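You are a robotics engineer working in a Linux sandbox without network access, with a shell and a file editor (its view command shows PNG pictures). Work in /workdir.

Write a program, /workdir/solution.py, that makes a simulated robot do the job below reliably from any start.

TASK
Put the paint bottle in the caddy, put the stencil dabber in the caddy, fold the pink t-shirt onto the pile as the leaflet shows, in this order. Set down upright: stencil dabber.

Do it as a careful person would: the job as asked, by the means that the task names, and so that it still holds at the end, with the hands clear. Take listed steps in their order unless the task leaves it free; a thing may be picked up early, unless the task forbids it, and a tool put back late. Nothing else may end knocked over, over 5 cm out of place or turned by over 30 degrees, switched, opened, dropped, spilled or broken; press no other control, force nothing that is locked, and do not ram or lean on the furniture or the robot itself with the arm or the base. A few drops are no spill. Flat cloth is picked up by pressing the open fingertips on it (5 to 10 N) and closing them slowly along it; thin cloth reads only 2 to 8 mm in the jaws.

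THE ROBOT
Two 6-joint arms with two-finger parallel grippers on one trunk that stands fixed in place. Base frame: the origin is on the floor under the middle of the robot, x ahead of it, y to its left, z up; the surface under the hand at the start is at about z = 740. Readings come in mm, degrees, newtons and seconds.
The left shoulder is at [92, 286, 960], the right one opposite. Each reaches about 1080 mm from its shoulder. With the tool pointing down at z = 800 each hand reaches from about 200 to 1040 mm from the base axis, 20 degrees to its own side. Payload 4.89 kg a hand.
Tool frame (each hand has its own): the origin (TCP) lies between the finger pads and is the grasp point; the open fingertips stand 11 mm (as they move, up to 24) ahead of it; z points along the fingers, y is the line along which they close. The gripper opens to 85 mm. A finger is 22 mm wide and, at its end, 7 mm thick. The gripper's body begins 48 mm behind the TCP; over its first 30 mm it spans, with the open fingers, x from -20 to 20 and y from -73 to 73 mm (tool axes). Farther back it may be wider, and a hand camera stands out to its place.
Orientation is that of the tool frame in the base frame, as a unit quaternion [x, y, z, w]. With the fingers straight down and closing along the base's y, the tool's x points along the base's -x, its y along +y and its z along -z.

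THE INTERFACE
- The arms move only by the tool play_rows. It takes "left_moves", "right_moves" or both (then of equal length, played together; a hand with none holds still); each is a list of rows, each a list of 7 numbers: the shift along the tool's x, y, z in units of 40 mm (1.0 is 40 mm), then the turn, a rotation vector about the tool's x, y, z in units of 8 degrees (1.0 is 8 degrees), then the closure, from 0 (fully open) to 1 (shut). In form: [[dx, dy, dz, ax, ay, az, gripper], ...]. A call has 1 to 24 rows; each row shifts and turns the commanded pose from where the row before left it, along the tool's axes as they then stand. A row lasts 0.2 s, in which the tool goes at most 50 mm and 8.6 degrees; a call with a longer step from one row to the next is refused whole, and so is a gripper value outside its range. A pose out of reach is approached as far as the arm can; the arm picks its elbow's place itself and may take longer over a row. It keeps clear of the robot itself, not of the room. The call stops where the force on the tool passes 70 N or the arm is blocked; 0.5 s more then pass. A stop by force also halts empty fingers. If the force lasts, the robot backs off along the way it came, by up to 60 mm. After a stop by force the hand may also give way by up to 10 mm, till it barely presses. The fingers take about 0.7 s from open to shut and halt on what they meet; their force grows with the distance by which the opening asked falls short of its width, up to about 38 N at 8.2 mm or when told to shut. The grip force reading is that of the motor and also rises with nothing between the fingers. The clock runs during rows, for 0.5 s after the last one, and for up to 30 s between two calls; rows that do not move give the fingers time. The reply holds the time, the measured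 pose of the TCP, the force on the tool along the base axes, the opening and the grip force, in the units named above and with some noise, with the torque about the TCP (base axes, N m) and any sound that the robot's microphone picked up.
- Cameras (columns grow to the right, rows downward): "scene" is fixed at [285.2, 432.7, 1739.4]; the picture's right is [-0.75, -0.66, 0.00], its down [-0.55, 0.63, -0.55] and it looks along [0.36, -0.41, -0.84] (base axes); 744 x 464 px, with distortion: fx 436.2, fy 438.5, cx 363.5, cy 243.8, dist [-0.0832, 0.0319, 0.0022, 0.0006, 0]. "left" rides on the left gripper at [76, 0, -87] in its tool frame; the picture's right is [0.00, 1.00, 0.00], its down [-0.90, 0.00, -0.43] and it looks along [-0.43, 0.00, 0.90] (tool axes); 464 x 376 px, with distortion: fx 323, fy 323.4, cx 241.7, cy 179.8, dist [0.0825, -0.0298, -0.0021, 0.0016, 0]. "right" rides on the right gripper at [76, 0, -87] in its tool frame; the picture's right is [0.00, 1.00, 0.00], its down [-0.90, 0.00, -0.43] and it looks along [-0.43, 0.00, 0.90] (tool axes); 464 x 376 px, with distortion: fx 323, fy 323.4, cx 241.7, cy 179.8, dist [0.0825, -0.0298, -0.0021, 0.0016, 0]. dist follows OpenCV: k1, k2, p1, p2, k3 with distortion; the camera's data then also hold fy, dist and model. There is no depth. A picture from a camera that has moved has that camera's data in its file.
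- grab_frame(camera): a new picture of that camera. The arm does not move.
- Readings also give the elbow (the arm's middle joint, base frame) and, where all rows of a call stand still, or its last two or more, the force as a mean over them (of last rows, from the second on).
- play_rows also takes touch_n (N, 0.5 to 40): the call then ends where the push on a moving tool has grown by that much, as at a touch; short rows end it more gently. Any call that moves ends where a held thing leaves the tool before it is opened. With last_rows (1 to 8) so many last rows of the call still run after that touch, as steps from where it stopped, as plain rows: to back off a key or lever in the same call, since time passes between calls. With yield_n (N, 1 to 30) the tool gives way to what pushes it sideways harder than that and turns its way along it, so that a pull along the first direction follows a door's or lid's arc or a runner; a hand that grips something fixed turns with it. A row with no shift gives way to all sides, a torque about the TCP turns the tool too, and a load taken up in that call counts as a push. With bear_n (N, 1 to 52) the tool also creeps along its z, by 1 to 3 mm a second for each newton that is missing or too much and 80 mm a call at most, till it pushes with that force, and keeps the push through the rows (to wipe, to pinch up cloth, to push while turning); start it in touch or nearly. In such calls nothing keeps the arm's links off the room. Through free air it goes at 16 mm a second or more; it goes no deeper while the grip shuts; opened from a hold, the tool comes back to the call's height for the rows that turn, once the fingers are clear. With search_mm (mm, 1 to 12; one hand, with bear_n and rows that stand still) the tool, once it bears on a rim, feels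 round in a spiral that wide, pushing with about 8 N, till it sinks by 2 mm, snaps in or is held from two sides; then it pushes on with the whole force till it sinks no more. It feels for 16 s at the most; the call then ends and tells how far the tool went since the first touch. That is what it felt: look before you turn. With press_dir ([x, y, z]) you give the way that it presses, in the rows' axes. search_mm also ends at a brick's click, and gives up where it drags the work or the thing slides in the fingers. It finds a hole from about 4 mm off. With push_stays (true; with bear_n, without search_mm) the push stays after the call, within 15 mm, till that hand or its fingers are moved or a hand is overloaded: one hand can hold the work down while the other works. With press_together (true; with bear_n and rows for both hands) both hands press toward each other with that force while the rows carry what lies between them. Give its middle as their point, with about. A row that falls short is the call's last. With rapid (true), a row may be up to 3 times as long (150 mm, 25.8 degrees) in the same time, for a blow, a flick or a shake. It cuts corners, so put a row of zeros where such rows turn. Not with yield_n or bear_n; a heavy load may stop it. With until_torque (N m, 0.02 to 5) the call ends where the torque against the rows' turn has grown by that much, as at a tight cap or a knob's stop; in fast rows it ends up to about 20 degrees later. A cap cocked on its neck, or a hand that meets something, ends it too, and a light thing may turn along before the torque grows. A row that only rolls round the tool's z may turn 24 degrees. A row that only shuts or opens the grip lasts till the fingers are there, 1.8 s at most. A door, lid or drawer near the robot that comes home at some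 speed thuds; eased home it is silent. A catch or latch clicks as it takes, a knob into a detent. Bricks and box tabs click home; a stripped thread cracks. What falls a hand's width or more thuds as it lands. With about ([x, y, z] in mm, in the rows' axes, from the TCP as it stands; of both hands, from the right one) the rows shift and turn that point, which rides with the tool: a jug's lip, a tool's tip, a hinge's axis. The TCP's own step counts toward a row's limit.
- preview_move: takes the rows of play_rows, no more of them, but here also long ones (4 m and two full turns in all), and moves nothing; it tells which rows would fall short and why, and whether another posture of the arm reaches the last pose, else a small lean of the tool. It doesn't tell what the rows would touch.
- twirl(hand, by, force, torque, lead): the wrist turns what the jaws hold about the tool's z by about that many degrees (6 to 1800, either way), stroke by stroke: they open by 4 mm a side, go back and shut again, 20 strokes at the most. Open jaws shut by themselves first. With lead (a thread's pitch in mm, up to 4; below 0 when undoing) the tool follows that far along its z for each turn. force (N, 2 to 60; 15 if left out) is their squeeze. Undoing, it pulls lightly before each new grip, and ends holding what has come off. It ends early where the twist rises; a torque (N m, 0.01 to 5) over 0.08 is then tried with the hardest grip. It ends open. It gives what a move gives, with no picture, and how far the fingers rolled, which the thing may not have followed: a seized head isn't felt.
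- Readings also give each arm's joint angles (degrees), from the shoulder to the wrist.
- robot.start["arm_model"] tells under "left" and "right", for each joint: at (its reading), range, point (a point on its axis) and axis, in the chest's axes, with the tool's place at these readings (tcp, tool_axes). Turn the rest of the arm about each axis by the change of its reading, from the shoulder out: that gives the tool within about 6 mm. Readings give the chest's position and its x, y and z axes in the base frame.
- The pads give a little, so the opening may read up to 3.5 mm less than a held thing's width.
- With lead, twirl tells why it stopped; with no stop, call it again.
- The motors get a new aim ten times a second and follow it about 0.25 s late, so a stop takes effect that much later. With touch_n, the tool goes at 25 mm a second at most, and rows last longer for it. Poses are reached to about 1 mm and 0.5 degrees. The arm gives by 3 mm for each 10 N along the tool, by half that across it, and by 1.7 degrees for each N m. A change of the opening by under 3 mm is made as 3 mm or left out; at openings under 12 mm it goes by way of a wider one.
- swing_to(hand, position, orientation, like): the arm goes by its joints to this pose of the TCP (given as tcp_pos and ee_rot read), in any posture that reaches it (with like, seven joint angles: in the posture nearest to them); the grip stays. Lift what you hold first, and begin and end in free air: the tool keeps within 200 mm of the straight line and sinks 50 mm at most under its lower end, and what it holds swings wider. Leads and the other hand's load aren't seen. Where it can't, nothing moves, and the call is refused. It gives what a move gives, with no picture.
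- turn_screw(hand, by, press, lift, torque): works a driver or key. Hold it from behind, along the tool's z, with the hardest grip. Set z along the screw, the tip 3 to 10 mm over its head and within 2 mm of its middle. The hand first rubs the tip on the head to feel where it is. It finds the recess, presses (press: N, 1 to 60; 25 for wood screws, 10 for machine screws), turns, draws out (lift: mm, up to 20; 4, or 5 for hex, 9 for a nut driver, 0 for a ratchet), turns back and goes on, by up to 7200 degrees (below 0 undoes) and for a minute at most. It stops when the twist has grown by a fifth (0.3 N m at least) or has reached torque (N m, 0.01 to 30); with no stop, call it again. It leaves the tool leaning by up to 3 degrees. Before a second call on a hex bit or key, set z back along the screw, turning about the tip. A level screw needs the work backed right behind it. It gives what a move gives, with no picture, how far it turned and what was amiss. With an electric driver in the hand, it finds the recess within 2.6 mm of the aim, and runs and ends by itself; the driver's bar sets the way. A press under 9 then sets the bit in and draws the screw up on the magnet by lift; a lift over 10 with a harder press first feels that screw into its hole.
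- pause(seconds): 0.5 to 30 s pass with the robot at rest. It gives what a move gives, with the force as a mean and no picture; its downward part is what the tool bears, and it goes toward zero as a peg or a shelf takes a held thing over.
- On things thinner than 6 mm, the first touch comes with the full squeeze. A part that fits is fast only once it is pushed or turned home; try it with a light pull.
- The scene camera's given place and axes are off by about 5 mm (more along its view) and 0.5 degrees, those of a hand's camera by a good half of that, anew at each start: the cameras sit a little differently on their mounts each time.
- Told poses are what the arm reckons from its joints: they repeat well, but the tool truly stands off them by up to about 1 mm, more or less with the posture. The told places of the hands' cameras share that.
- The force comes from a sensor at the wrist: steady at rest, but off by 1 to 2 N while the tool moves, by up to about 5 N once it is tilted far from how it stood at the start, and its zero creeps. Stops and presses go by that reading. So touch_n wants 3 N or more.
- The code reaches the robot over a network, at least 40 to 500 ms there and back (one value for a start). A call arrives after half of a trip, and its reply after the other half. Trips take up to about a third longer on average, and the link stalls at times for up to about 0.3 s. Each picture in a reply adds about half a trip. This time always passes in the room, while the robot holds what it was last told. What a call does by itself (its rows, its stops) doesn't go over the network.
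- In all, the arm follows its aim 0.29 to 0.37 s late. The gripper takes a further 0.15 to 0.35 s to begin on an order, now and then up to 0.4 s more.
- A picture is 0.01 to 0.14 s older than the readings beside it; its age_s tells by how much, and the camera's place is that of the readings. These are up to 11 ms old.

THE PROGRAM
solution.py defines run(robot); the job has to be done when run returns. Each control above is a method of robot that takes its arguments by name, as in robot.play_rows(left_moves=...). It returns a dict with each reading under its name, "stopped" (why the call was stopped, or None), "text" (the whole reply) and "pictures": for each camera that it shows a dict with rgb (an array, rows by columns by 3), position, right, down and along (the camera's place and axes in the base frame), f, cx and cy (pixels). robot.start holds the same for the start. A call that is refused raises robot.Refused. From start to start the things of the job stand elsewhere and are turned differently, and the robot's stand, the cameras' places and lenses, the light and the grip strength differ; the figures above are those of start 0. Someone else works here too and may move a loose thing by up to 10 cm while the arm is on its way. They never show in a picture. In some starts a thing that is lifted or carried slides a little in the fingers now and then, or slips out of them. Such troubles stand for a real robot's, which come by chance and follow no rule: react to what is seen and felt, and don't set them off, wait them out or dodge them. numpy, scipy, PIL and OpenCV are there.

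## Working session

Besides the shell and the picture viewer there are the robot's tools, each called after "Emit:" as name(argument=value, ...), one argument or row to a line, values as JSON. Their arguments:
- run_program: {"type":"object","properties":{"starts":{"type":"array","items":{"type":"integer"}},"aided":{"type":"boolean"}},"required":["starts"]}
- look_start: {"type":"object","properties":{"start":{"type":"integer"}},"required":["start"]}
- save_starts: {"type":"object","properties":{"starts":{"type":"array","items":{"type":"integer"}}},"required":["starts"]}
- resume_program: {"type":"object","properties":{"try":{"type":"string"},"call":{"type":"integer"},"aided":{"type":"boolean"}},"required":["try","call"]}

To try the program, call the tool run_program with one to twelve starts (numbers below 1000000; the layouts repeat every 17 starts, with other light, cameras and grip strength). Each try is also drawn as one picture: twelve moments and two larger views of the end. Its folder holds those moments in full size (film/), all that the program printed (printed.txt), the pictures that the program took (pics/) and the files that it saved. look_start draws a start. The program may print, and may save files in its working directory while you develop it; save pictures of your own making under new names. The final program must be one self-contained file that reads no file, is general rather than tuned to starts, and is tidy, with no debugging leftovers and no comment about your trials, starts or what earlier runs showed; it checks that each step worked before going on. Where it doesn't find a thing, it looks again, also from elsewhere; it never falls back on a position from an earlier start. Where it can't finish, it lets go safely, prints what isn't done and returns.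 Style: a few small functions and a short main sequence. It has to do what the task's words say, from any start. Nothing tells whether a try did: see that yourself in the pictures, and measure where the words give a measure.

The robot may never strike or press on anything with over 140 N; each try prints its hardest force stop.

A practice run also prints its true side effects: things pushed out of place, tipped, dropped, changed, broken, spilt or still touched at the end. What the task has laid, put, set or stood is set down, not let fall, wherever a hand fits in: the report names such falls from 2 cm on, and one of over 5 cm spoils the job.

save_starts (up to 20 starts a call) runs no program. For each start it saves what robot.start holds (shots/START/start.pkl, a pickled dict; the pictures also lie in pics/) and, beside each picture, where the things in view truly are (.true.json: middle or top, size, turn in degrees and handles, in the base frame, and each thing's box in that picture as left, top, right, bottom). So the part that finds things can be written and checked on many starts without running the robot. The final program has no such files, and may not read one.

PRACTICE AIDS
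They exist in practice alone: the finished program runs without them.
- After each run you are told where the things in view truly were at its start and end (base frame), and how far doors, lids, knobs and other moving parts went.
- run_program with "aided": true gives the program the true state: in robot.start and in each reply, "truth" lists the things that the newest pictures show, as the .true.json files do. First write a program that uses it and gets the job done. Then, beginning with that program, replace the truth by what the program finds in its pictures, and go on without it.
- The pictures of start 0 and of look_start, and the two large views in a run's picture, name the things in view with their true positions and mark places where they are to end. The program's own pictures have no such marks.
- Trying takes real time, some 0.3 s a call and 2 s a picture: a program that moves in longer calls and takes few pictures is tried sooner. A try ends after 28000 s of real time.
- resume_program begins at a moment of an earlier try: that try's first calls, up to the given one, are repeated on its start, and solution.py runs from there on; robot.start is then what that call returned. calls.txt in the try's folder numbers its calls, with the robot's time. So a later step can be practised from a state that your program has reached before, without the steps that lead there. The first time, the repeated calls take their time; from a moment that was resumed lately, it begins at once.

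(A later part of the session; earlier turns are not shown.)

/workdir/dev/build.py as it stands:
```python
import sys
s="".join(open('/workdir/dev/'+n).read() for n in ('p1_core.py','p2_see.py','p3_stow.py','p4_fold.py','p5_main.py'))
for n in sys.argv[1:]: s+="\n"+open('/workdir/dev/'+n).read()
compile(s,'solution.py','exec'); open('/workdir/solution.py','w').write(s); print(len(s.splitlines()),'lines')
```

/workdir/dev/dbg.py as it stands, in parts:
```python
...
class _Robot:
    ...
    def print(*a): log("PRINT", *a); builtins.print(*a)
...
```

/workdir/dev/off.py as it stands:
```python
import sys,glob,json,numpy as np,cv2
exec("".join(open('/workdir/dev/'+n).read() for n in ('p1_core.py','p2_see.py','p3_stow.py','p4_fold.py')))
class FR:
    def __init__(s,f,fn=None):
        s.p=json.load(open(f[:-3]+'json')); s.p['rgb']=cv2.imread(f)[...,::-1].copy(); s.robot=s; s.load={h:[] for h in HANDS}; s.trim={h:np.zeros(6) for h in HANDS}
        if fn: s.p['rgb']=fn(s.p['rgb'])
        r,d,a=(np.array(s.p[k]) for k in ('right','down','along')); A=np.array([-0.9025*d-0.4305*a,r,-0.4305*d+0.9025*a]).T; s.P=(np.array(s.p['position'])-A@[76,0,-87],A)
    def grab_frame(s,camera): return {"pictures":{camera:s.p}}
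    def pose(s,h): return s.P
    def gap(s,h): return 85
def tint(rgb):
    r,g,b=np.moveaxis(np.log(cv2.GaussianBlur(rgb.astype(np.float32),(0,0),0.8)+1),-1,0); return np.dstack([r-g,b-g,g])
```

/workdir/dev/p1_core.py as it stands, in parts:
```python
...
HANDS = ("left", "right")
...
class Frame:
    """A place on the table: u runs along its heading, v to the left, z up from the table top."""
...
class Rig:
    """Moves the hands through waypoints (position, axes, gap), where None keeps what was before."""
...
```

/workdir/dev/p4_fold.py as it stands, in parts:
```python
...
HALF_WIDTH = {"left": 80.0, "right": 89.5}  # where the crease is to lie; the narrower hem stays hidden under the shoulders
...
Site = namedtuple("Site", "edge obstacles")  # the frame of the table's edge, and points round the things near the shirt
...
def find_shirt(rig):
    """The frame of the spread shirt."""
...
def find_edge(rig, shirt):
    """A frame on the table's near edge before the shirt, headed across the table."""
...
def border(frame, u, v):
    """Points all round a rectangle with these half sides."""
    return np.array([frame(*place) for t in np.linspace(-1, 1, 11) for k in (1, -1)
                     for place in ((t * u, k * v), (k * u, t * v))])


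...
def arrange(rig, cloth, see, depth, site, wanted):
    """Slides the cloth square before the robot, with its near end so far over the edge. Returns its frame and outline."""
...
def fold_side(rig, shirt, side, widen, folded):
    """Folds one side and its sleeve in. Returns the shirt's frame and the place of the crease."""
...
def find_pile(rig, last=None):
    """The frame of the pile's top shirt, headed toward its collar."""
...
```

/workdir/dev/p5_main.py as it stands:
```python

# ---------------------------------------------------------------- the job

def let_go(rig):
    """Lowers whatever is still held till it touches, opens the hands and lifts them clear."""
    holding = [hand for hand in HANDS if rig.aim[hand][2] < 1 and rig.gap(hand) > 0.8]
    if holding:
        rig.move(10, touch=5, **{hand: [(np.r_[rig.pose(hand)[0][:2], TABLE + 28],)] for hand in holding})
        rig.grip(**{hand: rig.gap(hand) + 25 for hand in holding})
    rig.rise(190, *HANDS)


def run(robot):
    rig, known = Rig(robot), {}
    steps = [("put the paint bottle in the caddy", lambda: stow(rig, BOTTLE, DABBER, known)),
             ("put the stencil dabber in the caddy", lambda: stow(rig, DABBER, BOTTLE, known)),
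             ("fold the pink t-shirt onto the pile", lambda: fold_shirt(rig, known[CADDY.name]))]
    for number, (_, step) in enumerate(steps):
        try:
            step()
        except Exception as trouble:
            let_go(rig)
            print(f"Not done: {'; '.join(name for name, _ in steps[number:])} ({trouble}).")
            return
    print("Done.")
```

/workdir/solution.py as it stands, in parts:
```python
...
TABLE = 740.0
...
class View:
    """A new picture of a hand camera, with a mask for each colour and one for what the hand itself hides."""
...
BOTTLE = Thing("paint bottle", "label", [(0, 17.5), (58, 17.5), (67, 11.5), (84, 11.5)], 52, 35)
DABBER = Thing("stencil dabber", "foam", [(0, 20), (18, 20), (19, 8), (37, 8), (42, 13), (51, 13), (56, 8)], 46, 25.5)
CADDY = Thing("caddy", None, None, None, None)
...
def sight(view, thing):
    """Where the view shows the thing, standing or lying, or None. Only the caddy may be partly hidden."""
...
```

View /tmp/a.png

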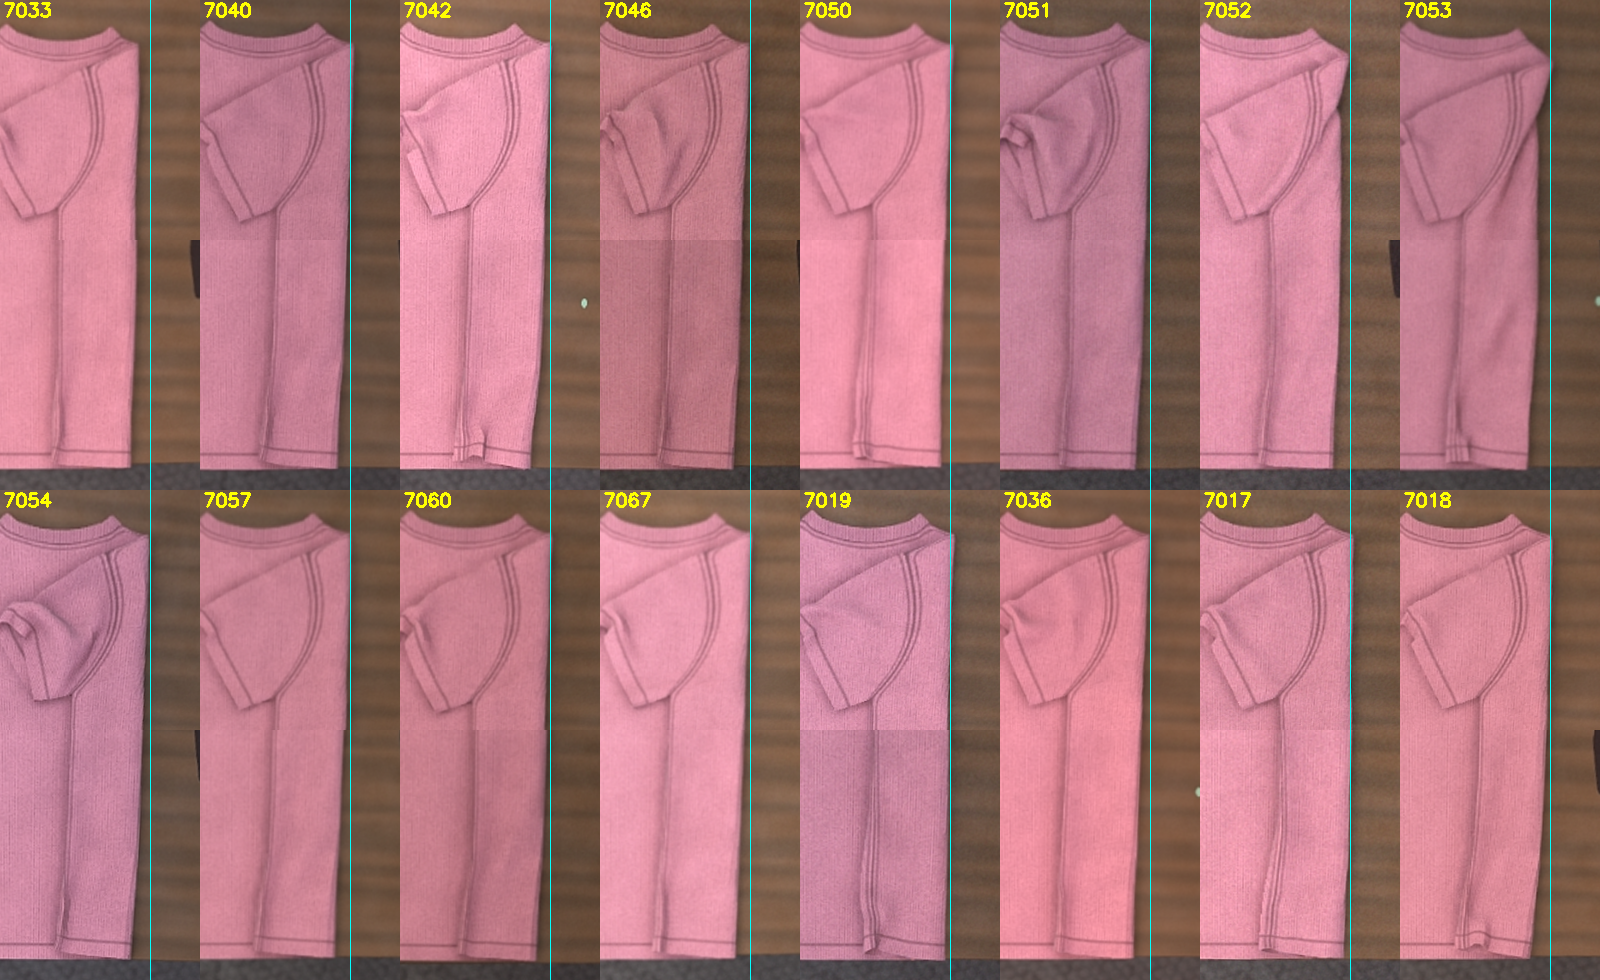

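```bash
cd /workdir/dev && sed -n 40,100p dbg.py | cut -c1-260; for s in 7033 7052 7053; do ls ../runs/071_start$s/pics | grep right.png | sed -n 2p; ls ../runs/071_start$s/pics | grep left.png | wc -l; grep grab ../runs/071_start$s/calls.txt | sed -n "$(( $(ls ../runs/071_start$s/pics | grep left.png | wc -l) - 1 ))p"; done
```

```text
    t = _truth.get("pink t-shirt")
    return "" if not t else f"own {[[int(round(x)) for x in (np.array(c) - F.origin) @ F.axes] for c in t['own_corners'] + [t['neck']]]} top {t['top_z'] - TABLE:.0f}"
def keep(name, views, F, z, box, marks=()):
    U, V = np.meshgrid(np.arange(box[1], box[0], -1.), np.arange(box[3], box[2], -1.), indexing="ij")
    P = F.origin + np.dstack([U, V, np.full_like(U, z)]) @ F.axes.T
    out = np.zeros(U.shape + (3,), np.uint8); best = np.full(U.shape, 1e9)
    for v in views:
        q = (P - v.eye) @ v.axes; x, y = q[..., 0] / q[..., 2], q[..., 1] / q[..., 2]; r2 = x * x + y * y; k = v.distortion
        gg = 1 + k[0] * r2 + k[1] * r2 * r2
        px = (v.lens[0, 0] * (x * gg + 2 * k[2] * x * y + k[3] * (r2 + 2 * x * x)) + v.lens[0, 2]).astype(np.float32)
        py = (v.lens[1, 1] * (y * gg + k[2] * (r2 + 2 * y * y) + 2 * k[3] * x * y) + v.lens[1, 2]).astype(np.float32)
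        d = np.where(cv2.remap((~v.hidden).astype(np.uint8), px, py, 0) > 0, np.linalg.norm(q, axis=-1), 1e9)
        im = cv2.remap(v.rgb, px, py, cv2.INTER_CUBIC); out[d < best] = im[d < best]; best = np.minimum(best, d)
    for poly in marks:
        cv2.polylines(out, [np.array([(box[3] - b, box[1] - a) for a, b in poly]).round().astype(np.int32)], True, (0, 255, 255), 1)
    _n[0] += 1; cv2.imwrite(f"{name}{_n[0]:02d}.png", out[..., ::-1])
def _box(a, b, w): return [(a, w), (b, w), (b, -w), (a, -w)]
def _err(n, F): return np.round(F.origin[:2] - _truth[n]["centre"][:2], 1) if n in _truth else ""
_wrap("find", lambda r, rig, th, *a: log("  find", th.name, r.frame.origin[:2], r.upright, round(r.score, 2), "err", _err(th.name, r.frame)))
_wrap("pick", lambda r, rig, th, place, lean: state(rig, f"pick {th.name} {r} lean {lean}"))
_wrap("free_spot", lambda r, rig: log("  spot", r.origin[:2], r.yaw))
_wrap("take_lying", lambda r, rig, th, ly, al, lean: (state(rig, f"take_lying {th.name} {al} {lean} -> {r}"), log("   lying", ly.origin[:2], ly.yaw, _truth.get(th.name))))
_wrap("set_down", lambda r, rig, *a: state(rig, "set_down"))
_wrap("stow", lambda r, rig, th, *a: state(rig, "stowed"))
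_wrap("find_shirt", lambda r, rig: (state(rig, "find_shirt"), log("  frame", r.origin[:2], r.yaw, "trim", np.round(rig.trim["right"], 2).tolist(), own(r))))
_wrap("find_edge", lambda r, rig, s: log("  edge", r.origin[:2], r.yaw))
_wrap("press", lambda r, rig, *a: state(rig, "press"))
_wrap("slide", lambda r, rig, c, g, *a: log("  slide by", c.local(g()), g.yaw - c.yaw, "to", g.origin[:2]))
_wrap("fold_arc", lambda r, h, s, side, rel, least: log("  arc", h, "release", rel, "lean", np.degrees(np.arccos(min(1, -r[0][1][2, 2])))))
_wrap("try_side", lambda r, rig, s, side, w: state(rig, f"side {side}  {r}"))
def _shirt(r, rig, guess, folded=()):
    log("  shirt", r[0].origin[:2], r[0].yaw, "ext", extents(r[1], 1), extents(r[1], -1), own(r[0]))
    keep("s", _views[-2:], r[0], 5, (-40, 470, -150, 280), [_box(0, 451, 90)])
_wrap("see_shirt", _shirt)
def _cloth(r, views, guess, h):
    log("  cloth", r[0].origin[:2], r[0].yaw, "size", r[1][1, 0], 2 * r[1][0, 1], own(r[0]))
    if len(views) > 1: keep("t", views, r[0], h, (-40, 470, -120, 120), [_box(0, 451, 90)])
    else: keep("p", views, r[0], h, (-40, 260, -130, 130), [_box(0, 220, 90)])
_wrap("see_folded", _cloth)
_wrap("back_off", before=lambda rig, f, g, *h: (state(rig, "back_off"), log("  tilt", np.degrees(np.arcsin(min(1, -rig.aim[h[0]][1][2, 2]))))))
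_wrap("pat", lambda r, rig, *a, **k: state(rig, "pat"))
RELIEF = False
_pinching = pinching
def pinching(rig):
    log("  gaps", rig.gap("left"), rig.gap("right"), "F", rig.push("left"), rig.push("right")); return _pinching(rig)
_wrap("take_end", lambda r, rig, b, s, hang: state(rig, f"take_end {r} hang {hang:.0f}"))
_wrap("see_collar", lambda r, *a: log("  collar", *r))
_wrap("fold_hem", lambda r, rig, *a: state(rig, "hem"))
_wrap("find_pile", lambda r, rig, *a: log("  pile", r.origin[:2], r.yaw, "err", _err("folded green t-shirt", r), _truth.get("folded green t-shirt", {}).get("yaw")))
def _end(rig, pile):
    v = look(rig, "right", pile(20), 380, pile.yaw, 4); p = outline([v], "pink", PILE_TOP + 16); b, l, w = bounding_box(p, pile.yaw)
    state(rig, "end"); log("  RESULT centre", pile.local(b.origin), "yaw", b.yaw - pile.yaw, "size", l, w, "range", np.percentile(pile.local(p), [1, 99], axis=0).T, own(pile))
    keep("e", [v], pile, PILE_TOP + 16, (-150, 150, -130, 130), [_box(-110, 110, 90)])
_wrap("turn_over", lambda r, rig, *a: (state(rig, "turned"), _end(rig, r)))
_wrap("smooth", lambda r, rig, pile: RELIEF and relief(rig, pile, 0, 42))
_wrap("check_on_pile", before=_end)
_run = run
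def run(robot):
    global print
    def print(*a): log("PRINT", *a); builtins.print(*a)
    r = _Robot(robot)
103_right.png
32
81 115.8 s grab_frame
099_right.png
31
79 101.5 s grab_frame
101_right.png
32
81 96.7 s grab_frame
```

```bash
cd /workdir/dev && sed -n 100,120p dbg.py | cut -c1-200; cat > v_side.py <<'E'

def _run(robot):
    rig = Rig(robot)
    shirt = find_shirt(rig)
    edge, pile = find_edge(rig, shirt), find_pile(rig)
    site = Site(edge, np.vstack([border(Frame(_truth["caddy"]["centre"], _truth["caddy"]["yaw"] + 90), 70, 45), border(pile, 115, 95)]))
    shirt, _ = arrange(rig, shirt, see_spread, 1.5, site, 0)
    shirt, crease = fold_side(rig, shirt, -1, dict.fromkeys(HANDS, 0), ())
    widen = {hand: np.clip(0.6 * (HALF_WIDTH[hand] - at), -8, 8) for hand, at in zip(HANDS, crease[::2])}
    shirt, _ = fold_side(rig, shirt, 1, widen, (-1,))
E
python3 build.py dbg.py v_side.py
```

```text
    r = _Robot(robot)
    try:
        variant(r) if "variant" in globals() else _run(r)
    except Exception:
        import traceback; log(traceback.format_exc()); builtins.print("CRASH")

def _ortho(v, P):
    q = (P - v.eye) @ v.axes; x, y = q[..., 0] / q[..., 2], q[..., 1] / q[..., 2]; r2 = x * x + y * y; k = v.distortion
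    gg = 1 + k[0] * r2 + k[1] * r2 * r2
    px = (v.lens[0, 0] * (x * gg + 2 * k[2] * x * y + k[3] * (r2 + 2 * x * x)) + v.lens[0, 2]).astype(np.float32)
    py = (v.lens[1, 1] * (y * gg + k[2] * (r2 + 2 * y * y) + 2 * k[3] * x * y) + v.lens[1, 2]).astype(np.float32)
    return px, py
def relief(rig, F, u, z0=0, name="r"):
    """height map of the area round F(u); saves picture + npy"""
    vs = []
    for du, dv in ((0, -55), (0, 55), (-45, 0), (45, 0)):
        axes = tool(F.yaw, 4 - 25.5); eye = F(u + 25 + du, dv, z0 + 300)
        for back in range(0, 200, 10):
            a = tool(F.yaw, 4 - 25.5 + np.degrees(np.arctan(back / 290))); pos = eye - back * F.axes[:, 0] - a @ [76, 0, -87]
            if in_reach("right", pos, a): break
        rig.travel("right", pos, a); vs.append(View(rig, "right"))
1166 lines
```

Emit:
resume_program(
  try="071_start7053",
  call=81,
  aided=true,
)

```text
start 7053: the program ran to its end; ended at 237 s after 83 calls; force stops 0; side effects: none; picture: runs/072_start7053/film.png
truly, at the start (base frame, mm): paint bottle middle [683.0, 88.0, 782.0], turned 102.0 degrees; caddy top [881.0, 116.0, 744.0], turned -57.0 degrees; stencil dabber middle [548.0, 73.0, 768.0], turned 51.0 degrees; pink t-shirt middle [776.0, -230.0, 742.0], its own corners (two of the hem, then the upper outer ends) [[544.0, -397.0, 742.0], [545.0, -64.0, 742.0], [891.0, 22.0, 743.0], [891.0, -483.0, 743.0]], the middle of its top edge [979.0, -230.0, 742.0], 100% lying open
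truly, at the end (base frame, mm): paint bottle middle [909.0, 135.0, 786.0], turned 112.0 degrees; caddy top [881.0, 116.0, 744.0], turned -57.0 degrees; stencil dabber middle [855.0, 101.0, 772.0], turned 65.0 degrees; pink t-shirt middle [724.0, -230.0, 747.0], its own corners (two of the hem, then the upper outer ends) [[512.0, -250.0, 763.0], [502.0, -230.0, 757.0], [839.0, -279.0, 759.0], [835.0, -180.0, 754.0]], the middle of its top edge [923.0, -229.0, 742.0], 51% lying open; leaflet middle [1134.0, -242.0, 873.0], turned -87.0 degrees
```

Emit:
resume_program(
  try="071_start7033",
  call=81,
  aided=true,
)

```text
start 7033: the program ran to its end; ended at 148 s after 17 calls; force stops 0; side effects: none; picture: runs/073_start7033/film.png
truly, at the start (base frame, mm): paint bottle middle [727.0, 120.0, 782.0], turned 29.0 degrees; caddy top [929.0, 136.0, 744.0], turned -121.0 degrees; stencil dabber middle [638.0, 185.0, 768.0], turned 38.0 degrees; pink t-shirt middle [807.0, -239.0, 742.0], its own corners (two of the hem, then the upper outer ends) [[565.0, -390.0, 742.0], [587.0, -57.0, 742.0], [938.0, 6.0, 743.0], [905.0, -498.0, 743.0]], the middle of its top edge [1009.0, -252.0, 742.0], 100% lying open; caddy middle [929.0, 136.0, 757.0], turned -121.0 degrees; folded green t-shirt middle [761.0, -680.0, 771.0], turned -108.0 degrees
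truly, at the end (base frame, mm): paint bottle middle [953.0, 121.0, 786.0], turned 46.0 degrees; caddy top [929.0, 136.0, 744.0], turned -121.0 degrees; stencil dabber middle [901.0, 153.0, 772.0], turned 43.0 degrees; pink t-shirt middle [807.0, -239.0, 742.0], its own corners (two of the hem, then the upper outer ends) [[565.0, -390.0, 742.0], [587.0, -57.0, 742.0], [938.0, 6.0, 743.0], [905.0, -498.0, 743.0]], the middle of its top edge [1009.0, -252.0, 742.0], 100% lying open; folded green t-shirt middle [761.0, -680.0, 771.0], turned -108.0 degrees; folded green t-shirt middle [757.0, -687.0, 750.0], turned -110.0 degrees
CRASH
```

```bash
cd /workdir && cp dev/good_071.py solution.py; for d in runs/072_* runs/073_*; do echo $d; grep -v "arc\|pile" $d/log.txt | cut -c1-230; done
```

```text
runs/072_start7053
[find_shirt] c11 t=115 real=73 | l [420, 380, 1060] F=-0.1 gap=85.1 | r [739, -182, 1031] F=0.1 gap=85.1
  frame [544.5, -228.2] -0.1 trim [1.26, -3.93, 1.66, -0.05, 0.18, -0.06] own [[0, -169, 2], [0, 164, 2], [346, 251, 3], [347, -254, 3], [435, -1, 2]] top 8
  edge [499.4, -228.1] -0.1
  shirt [544.9, -228.2] -0.1 ext [166.4, 166.2, 245.9] [166.3, 166.2, 245.9] own [[-1, -169, 2], [0, 164, 2], [346, 251, 3], [346, -254, 3], [434, -1, 2]] top 8
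[press] c24 t=136 real=95 | l [571, -74, 766] F=8.1 gap=0.0 | r [572, -382, 766] F=4.2 gap=0.0
  slide by [-15.2, 0.0] 0.0 to [529.7, -228.2]
  shirt [531.1, -228.6] -0.0 ext [166.2, 166.3, 245.2] [166.3, 165.8, 245.0] own [[0, -168, 2], [0, 165, 3], [347, 250, 2], [347, -254, 3], [434, -2, 2]] top 7
[press] c34 t=153 real=119 | l [558, -74, 766] F=8.0 gap=0.0 | r [557, -382, 766] F=3.9 gap=0.0
  slide by [-13.2, 0.0] 0.0 to [517.9, -228.6]
  shirt [520.2, -228.3] -0.2 ext [165.8, 166.3, 245.4] [165.8, 166.0, 245.7] own [[-1, -168, 2], [-1, 164, 3], [347, 251, 3], [347, -254, 2], [434, -2, 2]] top 6
[press] c44 t=170 real=148 | l [547, -75, 766] F=7.6 gap=0.0 | r [546, -382, 766] F=10.8 gap=0.0
  slide by [-20.8, -0.1] 0.0 to [499.4, -228.2]
  shirt [500.9, -228.2] -0.2 ext [165.9, 166.2, 245.8] [166.1, 166.0, 245.5] own [[1, -168, 2], [1, 164, 4], [347, 250, 3], [347, -254, 2], [434, -2, 2]] top 6
[press] c55 t=189 real=179 | l [540, -385, 766] F=6.1 gap=30.7 | r [838, -478, 766] F=5.2 gap=30.1
  gaps 2.6 1.9 F 7.2 7.3
  gaps 1.9 1.9 F 0.4 0.3
[side -1  True] c60 t=199 real=218 | l [540, -235, 896] F=0.0 gap=30.1 | r [837, -327, 894] F=-0.1 gap=30.4
  shirt [494.8, -247.3] 1.0 ext [166.4, 166.6, 242.2] [80.8, 85.4, 89.1] own [[18, -13, 20], [1, 166, 3], [347, 251, 2], [347, 49, 18], [432, -2, 2]] top 21
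[press] c71 t=216 real=236 | l [526, -92, 765] F=7.4 gap=30.4 | r [828, 7, 766] F=7.4 gap=30.1
  gaps 3.5 1.9 F 8.2 7.9
  gaps 3.5 1.9 F 1.5 0.5
[side 1  True] c76 t=226 real=292 | l [524, -91, 893] F=0.2 gap=28.5 | r [827, 7, 892] F=0.0 gap=29.1
  shirt [490.0, -234.9] 1.2 ext [82.1, 90.3, 94.3] [83.9, 87.4, 91.0] own [[22, -16, 23], [12, 5, 17], [348, -52, 19], [346, 47, 14], [433, -3, 2]] top 26
runs/073_start7033
[find_shirt] c11 t=137 real=90 | l [420, 380, 1058] F=-0.5 gap=85.2 | r [767, -184, 1032] F=0.4 gap=85.2
  frame [575.4, -222.4] -3.8 trim [-0.73, -1.47, -5.77, -0.38, -0.09, -0.18] own [[1, -168, 2], [1, 166, 2], [347, 252, 3], [347, -253, 3], [435, -1, 2]] top 8
  edge [549.0, -220.6] -0.2
Traceback (most recent call last):
  File "solution.py", line 1111, in run
    variant(r) if "variant" in globals() else _run(r)
                                              ~~~~^^^
  File "solution.py", line 1162, in _run
KeyError: 'caddy'
```

```bash
cd /workdir && cmp solution.py dev/good_071.py; python3 -c "print([(s,s%17) for s in (8007,8008,8010,8013,8014,8016,8017,8018,8024,8025,8027,8030)])"
```

```text
[(8007, 0), (8008, 1), (8010, 3), (8013, 6), (8014, 7), (8016, 9), (8017, 10), (8018, 11), (8024, 0), (8025, 1), (8027, 3), (8030, 6)]
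```

Emit:
run_program(
  starts=[8007,8008,8010,8013,8014,8016,8017,8018,8024,8025,8027,8030],
)

```text
start 8007: the program ran to its end; ended at 435 s after 236 calls; force stops 0; side effects: none; picture: runs/074_start8007/film.png
truly, at the start (base frame, mm): paint bottle middle [562.0, 117.0, 782.0], turned -47.0 degrees; caddy top [738.0, 243.0, 744.0], turned -56.0 degrees; stencil dabber middle [591.0, 323.0, 768.0], turned 76.0 degrees; pink t-shirt middle [752.0, -125.0, 742.0], its own corners (two of the hem, then the upper outer ends) [[526.0, -298.0, 742.0], [516.0, 35.0, 742.0], [859.0, 130.0, 743.0], [874.0, -374.0, 743.0]], the middle of its top edge [955.0, -119.0, 742.0], 100% lying open; caddy middle [738.0, 243.0, 757.0], turned -56.0 degrees
truly, at the end (base frame, mm): paint bottle middle [764.0, 261.0, 786.0], turned -29.0 degrees; caddy top [738.0, 243.0, 744.0], turned -56.0 degrees; stencil dabber middle [710.0, 227.0, 772.0], turned 109.0 degrees; pink t-shirt middle [680.0, -556.0, 793.0], its own corners (two of the hem, then the upper outer ends) [[751.0, -477.0, 792.0], [776.0, -517.0, 790.0], [672.0, -488.0, 792.0], [740.0, -594.0, 797.0]], the middle of its top edge [779.0, -500.0, 786.0], 27% lying open; folded green t-shirt middle [694.0, -567.0, 750.0], turned -64.0 degrees
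Done.

start 8008: the program ran to its end; ended at 509 s after 262 calls; force stops 0; side effects: none; picture: runs/074_start8008/film.png
truly, at the start (base frame, mm): paint bottle middle [559.0, 314.0, 782.0], turned -149.0 degrees; stencil dabber middle [444.0, 212.0, 768.0], turned 11.0 degrees; pink t-shirt middle [654.0, -85.0, 742.0], its own corners (two of the hem, then the upper outer ends) [[418.0, -245.0, 742.0], [427.0, 88.0, 742.0], [776.0, 164.0, 743.0], [762.0, -341.0, 743.0]], the middle of its top edge [857.0, -91.0, 742.0], 100% lying open; caddy middle [760.0, 255.0, 757.0], turned -87.0 degrees; folded green t-shirt middle [578.0, -447.0, 771.0], turned -70.0 degrees
truly, at the end (base frame, mm): paint bottle middle [792.0, 259.0, 786.0], turned -148.0 degrees; caddy top [760.0, 255.0, 744.0], turned -87.0 degrees; stencil dabber middle [727.0, 256.0, 772.0], turned 27.0 degrees; pink t-shirt middle [568.0, -451.0, 793.0], its own corners (two of the hem, then the upper outer ends) [[655.0, -387.0, 789.0], [677.0, -442.0, 787.0], [573.0, -381.0, 791.0], [619.0, -497.0, 797.0]], the middle of its top edge [677.0, -419.0, 785.0], 27% lying open
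Done.

start 8010: the program ran to its end; ended at 471 s after 245 calls; force stops 0; side effects: none; picture: runs/074_start8010/film.png
truly, at the start (base frame, mm): paint bottle middle [621.0, 167.0, 782.0], turned -135.0 degrees; caddy top [819.0, 219.0, 744.0], turned -90.0 degrees; stencil dabber middle [619.0, 52.0, 768.0], turned 122.0 degrees; pink t-shirt middle [806.0, -191.0, 742.0], its own corners (two of the hem, then the upper outer ends) [[578.0, -362.0, 742.0], [571.0, -29.0, 742.0], [916.0, 64.0, 743.0], [926.0, -441.0, 743.0]], the middle of its top edge [1009.0, -187.0, 742.0], 100% lying open; caddy middle [819.0, 219.0, 757.0], turned -90.0 degrees
truly, at the end (base frame, mm): paint bottle middle [850.0, 220.0, 786.0], turned -125.0 degrees; caddy top [819.0, 219.0, 744.0], turned -90.0 degrees; stencil dabber middle [788.0, 219.0, 772.0], turned 140.0 degrees; pink t-shirt middle [815.0, -624.0, 792.0], its own corners (two of the hem, then the upper outer ends) [[926.0, -634.0, 789.0], [904.0, -684.0, 790.0], [854.0, -578.0, 791.0], [816.0, -674.0, 794.0]], the middle of its top edge [920.0, -667.0, 787.0], 27% lying open; folded green t-shirt middle [823.0, -629.0, 771.0], turned -111.0 degrees; folded green t-shirt middle [817.0, -633.0, 750.0], turned -114.0 degrees
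Done.

start 8013: the program ran to its end; ended at 445 s after 264 calls; force stops 0; side effects: none; picture: runs/074_start8013/film.png
truly, at the start (base frame, mm): paint bottle middle [443.0, 307.0, 782.0], turned 64.0 degrees; caddy top [613.0, 185.0, 744.0], turned -20.0 degrees; stencil dabber middle [474.0, 200.0, 768.0], turned 9.0 degrees; pink t-shirt middle [704.0, -145.0, 742.0], its own corners (two of the hem, then the upper outer ends) [[475.0, -314.0, 742.0], [471.0, 19.0, 742.0], [816.0, 109.0, 743.0], [822.0, -396.0, 743.0]], the middle of its top edge [907.0, -143.0, 742.0], 100% lying open; caddy middle [613.0, 185.0, 757.0], turned -20.0 degrees
truly, at the end (base frame, mm): paint bottle middle [624.0, 214.0, 786.0], turned 61.0 degrees; caddy top [613.0, 185.0, 744.0], turned -20.0 degrees; stencil dabber middle [601.0, 156.0, 772.0], turned 1.0 degrees; pink t-shirt middle [663.0, -564.0, 793.0], its own corners (two of the hem, then the upper outer ends) [[771.0, -534.0, 791.0], [775.0, -592.0, 788.0], [688.0, -504.0, 797.0], [694.0, -627.0, 798.0]], the middle of its top edge [775.0, -558.0, 793.0], 26% lying open; folded green t-shirt middle [674.0, -560.0, 771.0], turned -84.0 degrees; caddy middle [613.0, 185.0, 757.0], turned -20.0 degrees
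Done.

start 8014: the program ran to its end; ended at 454 s after 236 calls; force stops 0; side effects: none; picture: runs/074_start8014/film.png
truly, at the start (base frame, mm): paint bottle middle [570.0, 210.0, 782.0], turned -40.0 degrees; caddy top [840.0, 239.0, 744.0], turned -105.0 degrees; stencil dabber middle [679.0, 189.0, 768.0], turned -140.0 degrees; pink t-shirt middle [754.0, -140.0, 742.0], its own corners (two of the hem, then the upper outer ends) [[530.0, -316.0, 742.0], [516.0, 17.0, 742.0], [856.0, 116.0, 744.0], [879.0, -387.0, 743.0]], the middle of its top edge [957.0, -131.0, 742.0], 100% lying open; caddy middle [840.0, 239.0, 757.0], turned -105.0 degrees
truly, at the end (base frame, mm): paint bottle middle [869.0, 231.0, 786.0], turned -30.0 degrees; caddy top [840.0, 239.0, 744.0], turned -105.0 degrees; stencil dabber middle [808.0, 247.0, 772.0], turned -171.0 degrees; pink t-shirt middle [734.0, -522.0, 792.0], its own corners (two of the hem, then the upper outer ends) [[842.0, -499.0, 788.0], [838.0, -557.0, 789.0], [756.0, -460.0, 794.0], [759.0, -572.0, 795.0]], the middle of its top edge [848.0, -530.0, 783.0], 27% lying open
Done.

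start 8016: the program ran to its end; ended at 447 s after 250 calls; force stops 0; side effects: none; picture: runs/074_start8016/film.png
truly, at the start (base frame, mm): paint bottle middle [610.0, 96.0, 782.0], turned -133.0 degrees; caddy top [734.0, 216.0, 744.0], turned -60.0 degrees; stencil dabber middle [546.0, 195.0, 768.0], turned -60.0 degrees; pink t-shirt middle [637.0, -120.0, 742.0], its own corners (two of the hem, then the upper outer ends) [[408.0, -290.0, 742.0], [403.0, 43.0, 742.0], [748.0, 134.0, 742.0], [755.0, -371.0, 743.0]], the middle of its top edge [840.0, -117.0, 742.0], 100% lying open; caddy middle [734.0, 216.0, 757.0], turned -60.0 degrees
truly, at the end (base frame, mm): paint bottle middle [758.0, 229.0, 786.0], turned -179.0 degrees; caddy top [734.0, 216.0, 744.0], turned -60.0 degrees; stencil dabber middle [705.0, 198.0, 772.0], turned -54.0 degrees; pink t-shirt middle [631.0, -521.0, 792.0], its own corners (two of the hem, then the upper outer ends) [[750.0, -501.0, 787.0], [731.0, -566.0, 789.0], [669.0, -469.0, 792.0], [646.0, -588.0, 795.0]], the middle of its top edge [741.0, -537.0, 787.0], 27% lying open
Done.

start 8017: the program ran to its end; ended at 428 s after 247 calls; force stops 0; side effects: none; picture: runs/074_start8017/film.png
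truly, at the start (base frame, mm): paint bottle middle [563.0, 127.0, 782.0], turned 119.0 degrees; caddy top [783.0, 219.0, 744.0], turned -65.0 degrees; stencil dabber middle [622.0, 68.0, 768.0], turned -89.0 degrees; pink t-shirt middle [776.0, -130.0, 742.0], its own corners (two of the hem, then the upper outer ends) [[544.0, -297.0, 742.0], [545.0, 36.0, 742.0], [891.0, 122.0, 743.0], [891.0, -383.0, 743.0]], the middle of its top edge [979.0, -130.0, 742.0], 100% lying open; caddy middle [783.0, 219.0, 757.0], turned -65.0 degrees
truly, at the end (base frame, mm): paint bottle middle [815.0, 230.0, 786.0], turned 156.0 degrees; caddy top [783.0, 219.0, 744.0], turned -65.0 degrees; stencil dabber middle [753.0, 204.0, 772.0], turned -79.0 degrees; pink t-shirt middle [793.0, -559.0, 792.0], its own corners (two of the hem, then the upper outer ends) [[892.0, -512.0, 787.0], [900.0, -555.0, 790.0], [811.0, -494.0, 793.0], [840.0, -609.0, 796.0]], the middle of its top edge [903.0, -539.0, 788.0], 27% lying open; folded green t-shirt middle [798.0, -553.0, 771.0], turned -76.0 degrees; folded green t-shirt middle [800.0, -555.0, 750.0], turned -79.0 degrees
Done.

start 8018: the program ran to its end; ended at 406 s after 235 calls; force stops 0; side effects: none; picture: runs/074_start8018/film.png
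truly, at the start (base frame, mm): paint bottle middle [556.0, 208.0, 782.0], turned -26.0 degrees; caddy top [812.0, 269.0, 744.0], turned 0.0 degrees; stencil dabber middle [709.0, 233.0, 768.0], turned 176.0 degrees; pink t-shirt middle [798.0, -126.0, 742.0], its own corners (two of the hem, then the upper outer ends) [[565.0, -291.0, 742.0], [568.0, 42.0, 742.0], [915.0, 125.0, 743.0], [911.0, -380.0, 743.0]], the middle of its top edge [1001.0, -128.0, 742.0], 100% lying open; caddy middle [812.0, 269.0, 757.0], turned 0.0 degrees
truly, at the end (base frame, mm): paint bottle middle [812.0, 302.0, 786.0], turned -10.0 degrees; caddy top [812.0, 269.0, 744.0], turned 0.0 degrees; stencil dabber middle [811.0, 237.0, 772.0], turned 162.0 degrees; pink t-shirt middle [664.0, -527.0, 792.0], its own corners (two of the hem, then the upper outer ends) [[758.0, -469.0, 789.0], [772.0, -524.0, 790.0], [671.0, -458.0, 792.0], [706.0, -583.0, 795.0]], the middle of its top edge [775.0, -497.0, 784.0], 27% lying open; folded green t-shirt middle [675.0, -524.0, 771.0], turned -74.0 degrees; folded green t-shirt middle [677.0, -527.0, 750.0], turned -77.0 degrees
Done.

start 8024: the program ran to its end; ended at 448 s after 235 calls; force stops 0; side effects: none; picture: runs/074_start8024/film.png
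truly, at the start (base frame, mm): paint bottle middle [562.0, 117.0, 782.0], turned -47.0 degrees; caddy top [738.0, 243.0, 744.0], turned -56.0 degrees; stencil dabber middle [591.0, 323.0, 768.0], turned 76.0 degrees; pink t-shirt middle [752.0, -125.0, 742.0], its own corners (two of the hem, then the upper outer ends) [[526.0, -298.0, 742.0], [516.0, 35.0, 742.0], [859.0, 130.0, 743.0], [874.0, -374.0, 743.0]], the middle of its top edge [955.0, -119.0, 742.0], 100% lying open; caddy middle [738.0, 243.0, 757.0], turned -56.0 degrees
truly, at the end (base frame, mm): paint bottle middle [762.0, 262.0, 786.0], turned -29.0 degrees; caddy top [738.0, 243.0, 744.0], turned -56.0 degrees; stencil dabber middle [708.0, 228.0, 772.0], turned 100.0 degrees; pink t-shirt middle [683.0, -557.0, 792.0], its own corners (two of the hem, then the upper outer ends) [[763.0, -477.0, 787.0], [789.0, -525.0, 789.0], [672.0, -491.0, 794.0], [739.0, -594.0, 795.0]], the middle of its top edge [780.0, -501.0, 787.0], 27% lying open
Done.

start 8025: the program ran to its end; ended at 421 s after 264 calls; force stops 0; side effects: none; picture: runs/074_start8025/film.png
truly, at the start (base frame, mm): paint bottle middle [559.0, 314.0, 782.0], turned -149.0 degrees; caddy top [760.0, 255.0, 744.0], turned -87.0 degrees; stencil dabber middle [444.0, 212.0, 768.0], turned 11.0 degrees; pink t-shirt middle [654.0, -85.0, 742.0], its own corners (two of the hem, then the upper outer ends) [[418.0, -245.0, 742.0], [427.0, 88.0, 742.0], [776.0, 164.0, 743.0], [762.0, -341.0, 743.0]], the middle of its top edge [857.0, -91.0, 742.0], 100% lying open; caddy middle [760.0, 255.0, 757.0], turned -87.0 degrees; folded green t-shirt middle [578.0, -447.0, 771.0], turned -70.0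 degrees; folded green t-shirt middle [581.0, -453.0, 750.0], turned -73.0 degrees
truly, at the end (base frame, mm): paint bottle middle [790.0, 257.0, 786.0], turned -149.0 degrees; caddy top [760.0, 255.0, 744.0], turned -87.0 degrees; stencil dabber middle [726.0, 253.0, 772.0], turned 26.0 degrees; pink t-shirt middle [566.0, -453.0, 792.0], its own corners (two of the hem, then the upper outer ends) [[655.0, -387.0, 789.0], [680.0, -442.0, 788.0], [565.0, -385.0, 796.0], [609.0, -494.0, 795.0]], the middle of its top edge [674.0, -422.0, 786.0], 27% lying open; folded green t-shirt middle [579.0, -447.0, 771.0], turned -70.0 degrees
Done.

start 8027: the program ran to its end; ended at 455 s after 246 calls; force stops 0; side effects: none; picture: runs/074_start8027/film.png
truly, at the start (base frame, mm): paint bottle middle [621.0, 167.0, 782.0], turned -135.0 degrees; caddy top [819.0, 219.0, 744.0], turned -90.0 degrees; stencil dabber middle [619.0, 52.0, 768.0], turned 122.0 degrees; pink t-shirt middle [806.0, -191.0, 742.0], its own corners (two of the hem, then the upper outer ends) [[578.0, -362.0, 742.0], [571.0, -29.0, 742.0], [916.0, 64.0, 743.0], [926.0, -441.0, 743.0]], the middle of its top edge [1009.0, -187.0, 742.0], 100% lying open; caddy middle [819.0, 219.0, 757.0], turned -90.0 degrees
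truly, at the end (base frame, mm): paint bottle middle [851.0, 218.0, 786.0], turned -125.0 degrees; caddy top [819.0, 219.0, 744.0], turned -90.0 degrees; stencil dabber middle [788.0, 219.0, 772.0], turned 139.0 degrees; pink t-shirt middle [813.0, -624.0, 792.0], its own corners (two of the hem, then the upper outer ends) [[919.0, -626.0, 792.0], [903.0, -681.0, 790.0], [860.0, -574.0, 796.0], [820.0, -694.0, 796.0]], the middle of its top edge [917.0, -675.0, 787.0], 27% lying open; folded green t-shirt middle [823.0, -629.0, 771.0], turned -111.0 degrees; folded green t-shirt middle [817.0, -633.0, 750.0], turned -114.0 degrees
Done.

start 8030: the program ran to its end; ended at 467 s after 270 calls; force stops 0; side effects: none; picture: runs/074_start8030/film.png
truly, at the start (base frame, mm): paint bottle middle [443.0, 307.0, 782.0], turned 64.0 degrees; caddy top [613.0, 185.0, 744.0], turned -20.0 degrees; stencil dabber middle [474.0, 200.0, 768.0], turned 9.0 degrees; pink t-shirt middle [704.0, -145.0, 742.0], its own corners (two of the hem, then the upper outer ends) [[475.0, -314.0, 742.0], [471.0, 19.0, 742.0], [816.0, 109.0, 743.0], [822.0, -396.0, 743.0]], the middle of its top edge [907.0, -143.0, 742.0], 100% lying open; caddy middle [613.0, 185.0, 757.0], turned -20.0 degrees
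truly, at the end (base frame, mm): paint bottle middle [623.0, 220.0, 786.0], turned 61.0 degrees; caddy top [613.0, 185.0, 744.0], turned -20.0 degrees; stencil dabber middle [601.0, 160.0, 772.0], turned 2.0 degrees; pink t-shirt middle [667.0, -564.0, 792.0], its own corners (two of the hem, then the upper outer ends) [[764.0, -526.0, 791.0], [774.0, -580.0, 789.0], [698.0, -506.0, 791.0], [711.0, -607.0, 798.0]], the middle of its top edge [779.0, -553.0, 786.0], 27% lying open; folded green t-shirt middle [674.0, -560.0, 771.0], turned -84.0 degrees; folded green t-shirt middle [676.0, -565.0, 750.0], turned -86.0 degrees; caddy middle [613.0, 185.0, 757.0], turned -20.0 degrees
Done.
```

```bash
cd /workdir && dev/F 074
```

```text
8007 L0 size 227x180 yaw 1 edges off [-7, 6, 3, 4] Done.
8008 L1 size 233x185 yaw -1 edges off [-8, -2, 2, -5] Done.
8010 L3 size 222x182 yaw 1 edges off [1, 3, 2, 2] Done.
8013 L6 size 220x177 yaw -3 edges off [-6, -7, 4, 0] Done.
8014 L7 size 223x182 yaw -1 edges off [-3, 2, 4, 5] Done.
8016 L9 size 225x187 yaw -1 edges off [-4, -2, 4, 2] Done.
8017 L10 size 229x190 yaw -0 edges off [-1, -8, 5, -4] Done.
8018 L11 size 227x182 yaw 0 edges off [-6, 3, 2, 1] Done.
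8024 L0 size 228x183 yaw 1 edges off [-2, 6, 5, 3] Done.
8025 L1 size 226x181 yaw -1 edges off [-7, -1, 0, -1] Done.
8027 L3 size 225x184 yaw 1 edges off [-3, 1, 1, 2] Done.
8030 L6 size 225x191 yaw 1 edges off [-3, -9, 4, -1] Done.
```

View /tmp/m.png

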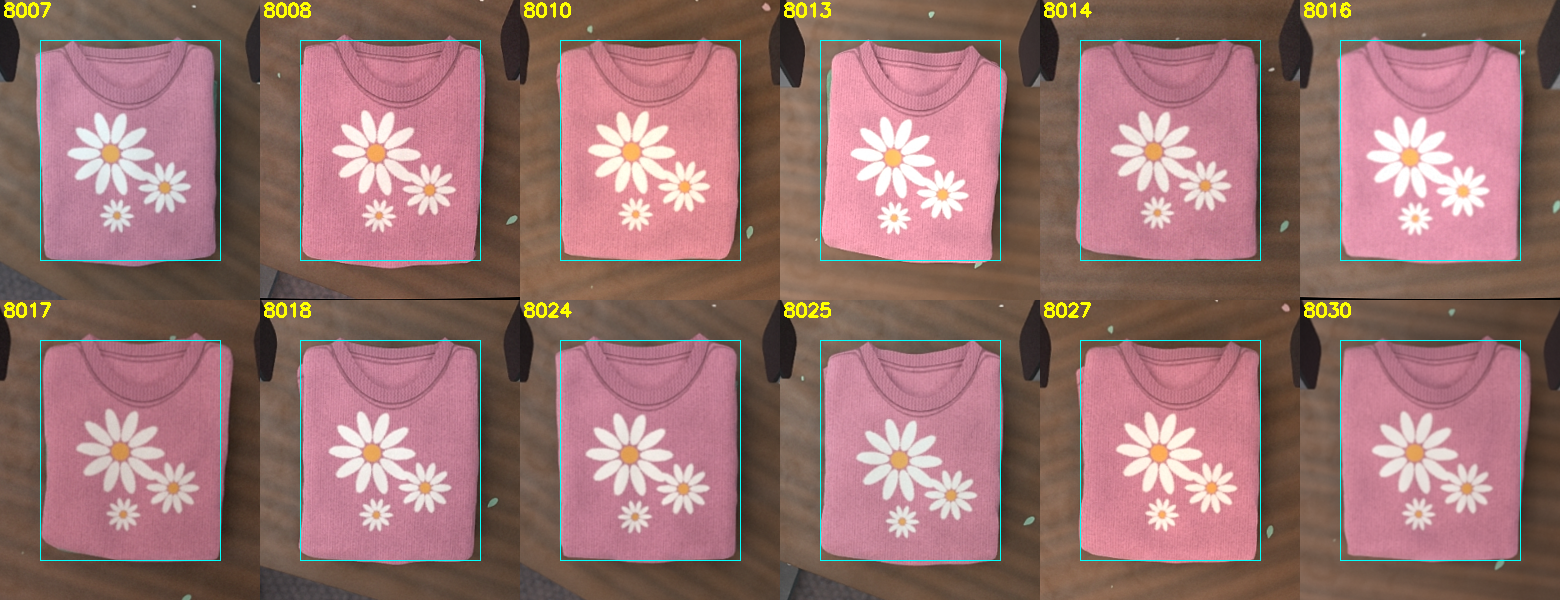

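```bash
cd /workdir/dev && cat > t17.py <<'E'
from off import *
from multiprocessing import Pool
def job(d):
    out=[]; L=sorted(glob.glob(d+'/pics/*_left.png'))[1:]
    for th in (BOTTLE,DABBER,CADDY):
        track=[]
        for f in L:
            v=View(FR(f),'left')
            if abs(v.eye[2]-TABLE-320)>6: continue
            s=sight(v,th)
            if s and np.linalg.norm(s.frame.origin[:2]-v.eye[:2])<70 and (not track or np.linalg.norm(track[-1][0]-s.frame.origin[:2])>12 or track[-1][1]!=s.upright): track.append((s.frame.origin[:2],s.upright))
        out.append(th.name.split()[-1]+' '+'>'.join(f"{p[0]:.0f},{p[1]:.0f}"+('' if u else '(LYING)') for p,u in track))
    return f"{d[-4:]} looks {len(L)} {len(glob.glob(d+'/pics/*_right.png'))} | "+' | '.join(out)
if __name__=='__main__':
    print(*Pool(8).map(job,sorted(glob.glob('/workdir/runs/071_*')+glob.glob('/workdir/runs/074_*'))),sep='\n')
E
python3 t17.py; cd ..; cmp solution.py dev/good_071.py && cmp solution.py runs/074_start8030/solution.py && echo same; grep -n "open(\|truth\|pickle\|imwrite\|print(" solution.py; grep -n "#" solution.py | grep -v -- "-----" | cut -c1-170; awk 'length>130' solution.py | wc -l
```

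```text
7033 looks 31 34 | bottle 721,122 | dabber 633,187 | caddy 
7040 looks 31 32 | bottle 560,18>593,176 | dabber 656,181 | caddy 627,177
7042 looks 32 32 | bottle 765,327 | dabber 643,144 | caddy 
7046 looks 30 32 | bottle 734,200 | dabber 746,131>823,260 | caddy 853,248
7050 looks 31 34 | bottle 725,118 | dabber 637,182 | caddy 
7051 looks 31 32 | bottle 736,264>669,76 | dabber 508,74>607,89 | caddy 638,82
7052 looks 30 36 | bottle 588,195>814,167 | dabber 588,99>751,156 | caddy 783,161
7053 looks 31 36 | bottle 680,89 | dabber 546,74 | caddy 
7054 looks 31 30 | bottle 732,210 | dabber 611,259>851,277 | caddy 873,300
7057 looks 31 32 | bottle 561,15>592,171 | dabber 657,175 | caddy 628,174
7060 looks 30 34 | bottle 565,167>683,162 | dabber 631,-22>727,117 | caddy 705,138
7067 looks 31 34 | bottle 729,120 | dabber 640,185 | caddy 
8007 looks 30 30 | bottle 562,117>765,262 | dabber 592,323>711,227 | caddy 739,243
8008 looks 36 30 | bottle 560,316>794,261 | dabber 445,214>728,258 | caddy 761,257
8010 looks 30 32 | bottle 622,167>853,219 | dabber 621,51>789,219 | caddy 821,219
8013 looks 36 30 | bottle 440,307>620,215 | dabber 472,199>597,154 | caddy 611,185
8014 looks 30 30 | bottle 570,209 | dabber 679,188>809,246 | caddy 840,239
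8016 looks 30 30 | bottle 609,95>758,227 | dabber 546,192>705,196 | caddy 734,213
8017 looks 30 32 | bottle 558,127>811,230 | dabber 618,67>750,204 | caddy 779,219
8018 looks 30 30 | bottle 554,207>810,300 | dabber 707,233>809,236 | caddy 810,268
8024 looks 30 30 | bottle 561,119>763,264 | dabber 591,324>708,229 | caddy 739,245
8025 looks 36 30 | bottle 560,314>791,258 | dabber 445,212>727,253 | caddy 760,255
8027 looks 30 32 | bottle 621,167>853,218 | dabber 620,52>789,219 | caddy 820,219
8030 looks 36 32 | bottle 444,310>623,224 | dabber 475,203>601,162 | caddy 615,188
same
1006:            print(f"Not done: {'; '.join(name for name, _ in steps[number:])} ({trouble}).")
1008:    print("Done.")
18:TIP = 24.0  # how far the shut fingertips stand ahead of the TCP
98:        self.trim = {hand: np.zeros(6) for hand in HANDS}  # how each camera sits off its told mount
99:        self.load = {hand: [] for hand in HANDS}  # the convex parts of what each hand carries, in its tool frame
178:WOOD_TINT = (4.6, 0.26, -0.22)  # the logarithms of green, red / green and blue / green
305:Thing = namedtuple("Thing", "name dark_part profile grip_height grip_width")  # the profile lists (height, radius)
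523:# Outlines as (u, v): the spread shirt from the middle of its hem, a folded one from its middle.
526:PINCHES = {"left": (34, 155), "right": (337, 248)}  # the hem's corner and the sleeve's tip
528:RELEASES = {"left": 33.0, "right": -31.0}  # the v at which each pinch is let go
529:HALF_WIDTH = {"left": 80.0, "right": 89.5}  # where the crease is to lie; the narrower hem stays hidden under the shoulders
533:FOLDED_LENGTH, HEM_REACH = 223.0, 188.0  # from the fold to the collar's points, and to the fingers that lay the hem
535:Site = namedtuple("Site", "edge obstacles")  # the frame of the table's edge, and points round the things near the shirt
536:WORK_Y = (-130.0, -100.0)  # where both arms reach the shirt best
537:SIDE_BY_SIDE = 134.0  # how near the two shut grippers may stand
866:    fold, aside = collar - FOLDED_LENGTH, middle + 3  # towing will draw the hem back to the right
953:    rig.move(4, right=[(laying[-1][0] + 8 * pile.axes[:, 0],), ()])  # straightens the fold, whose corners trail
0
```

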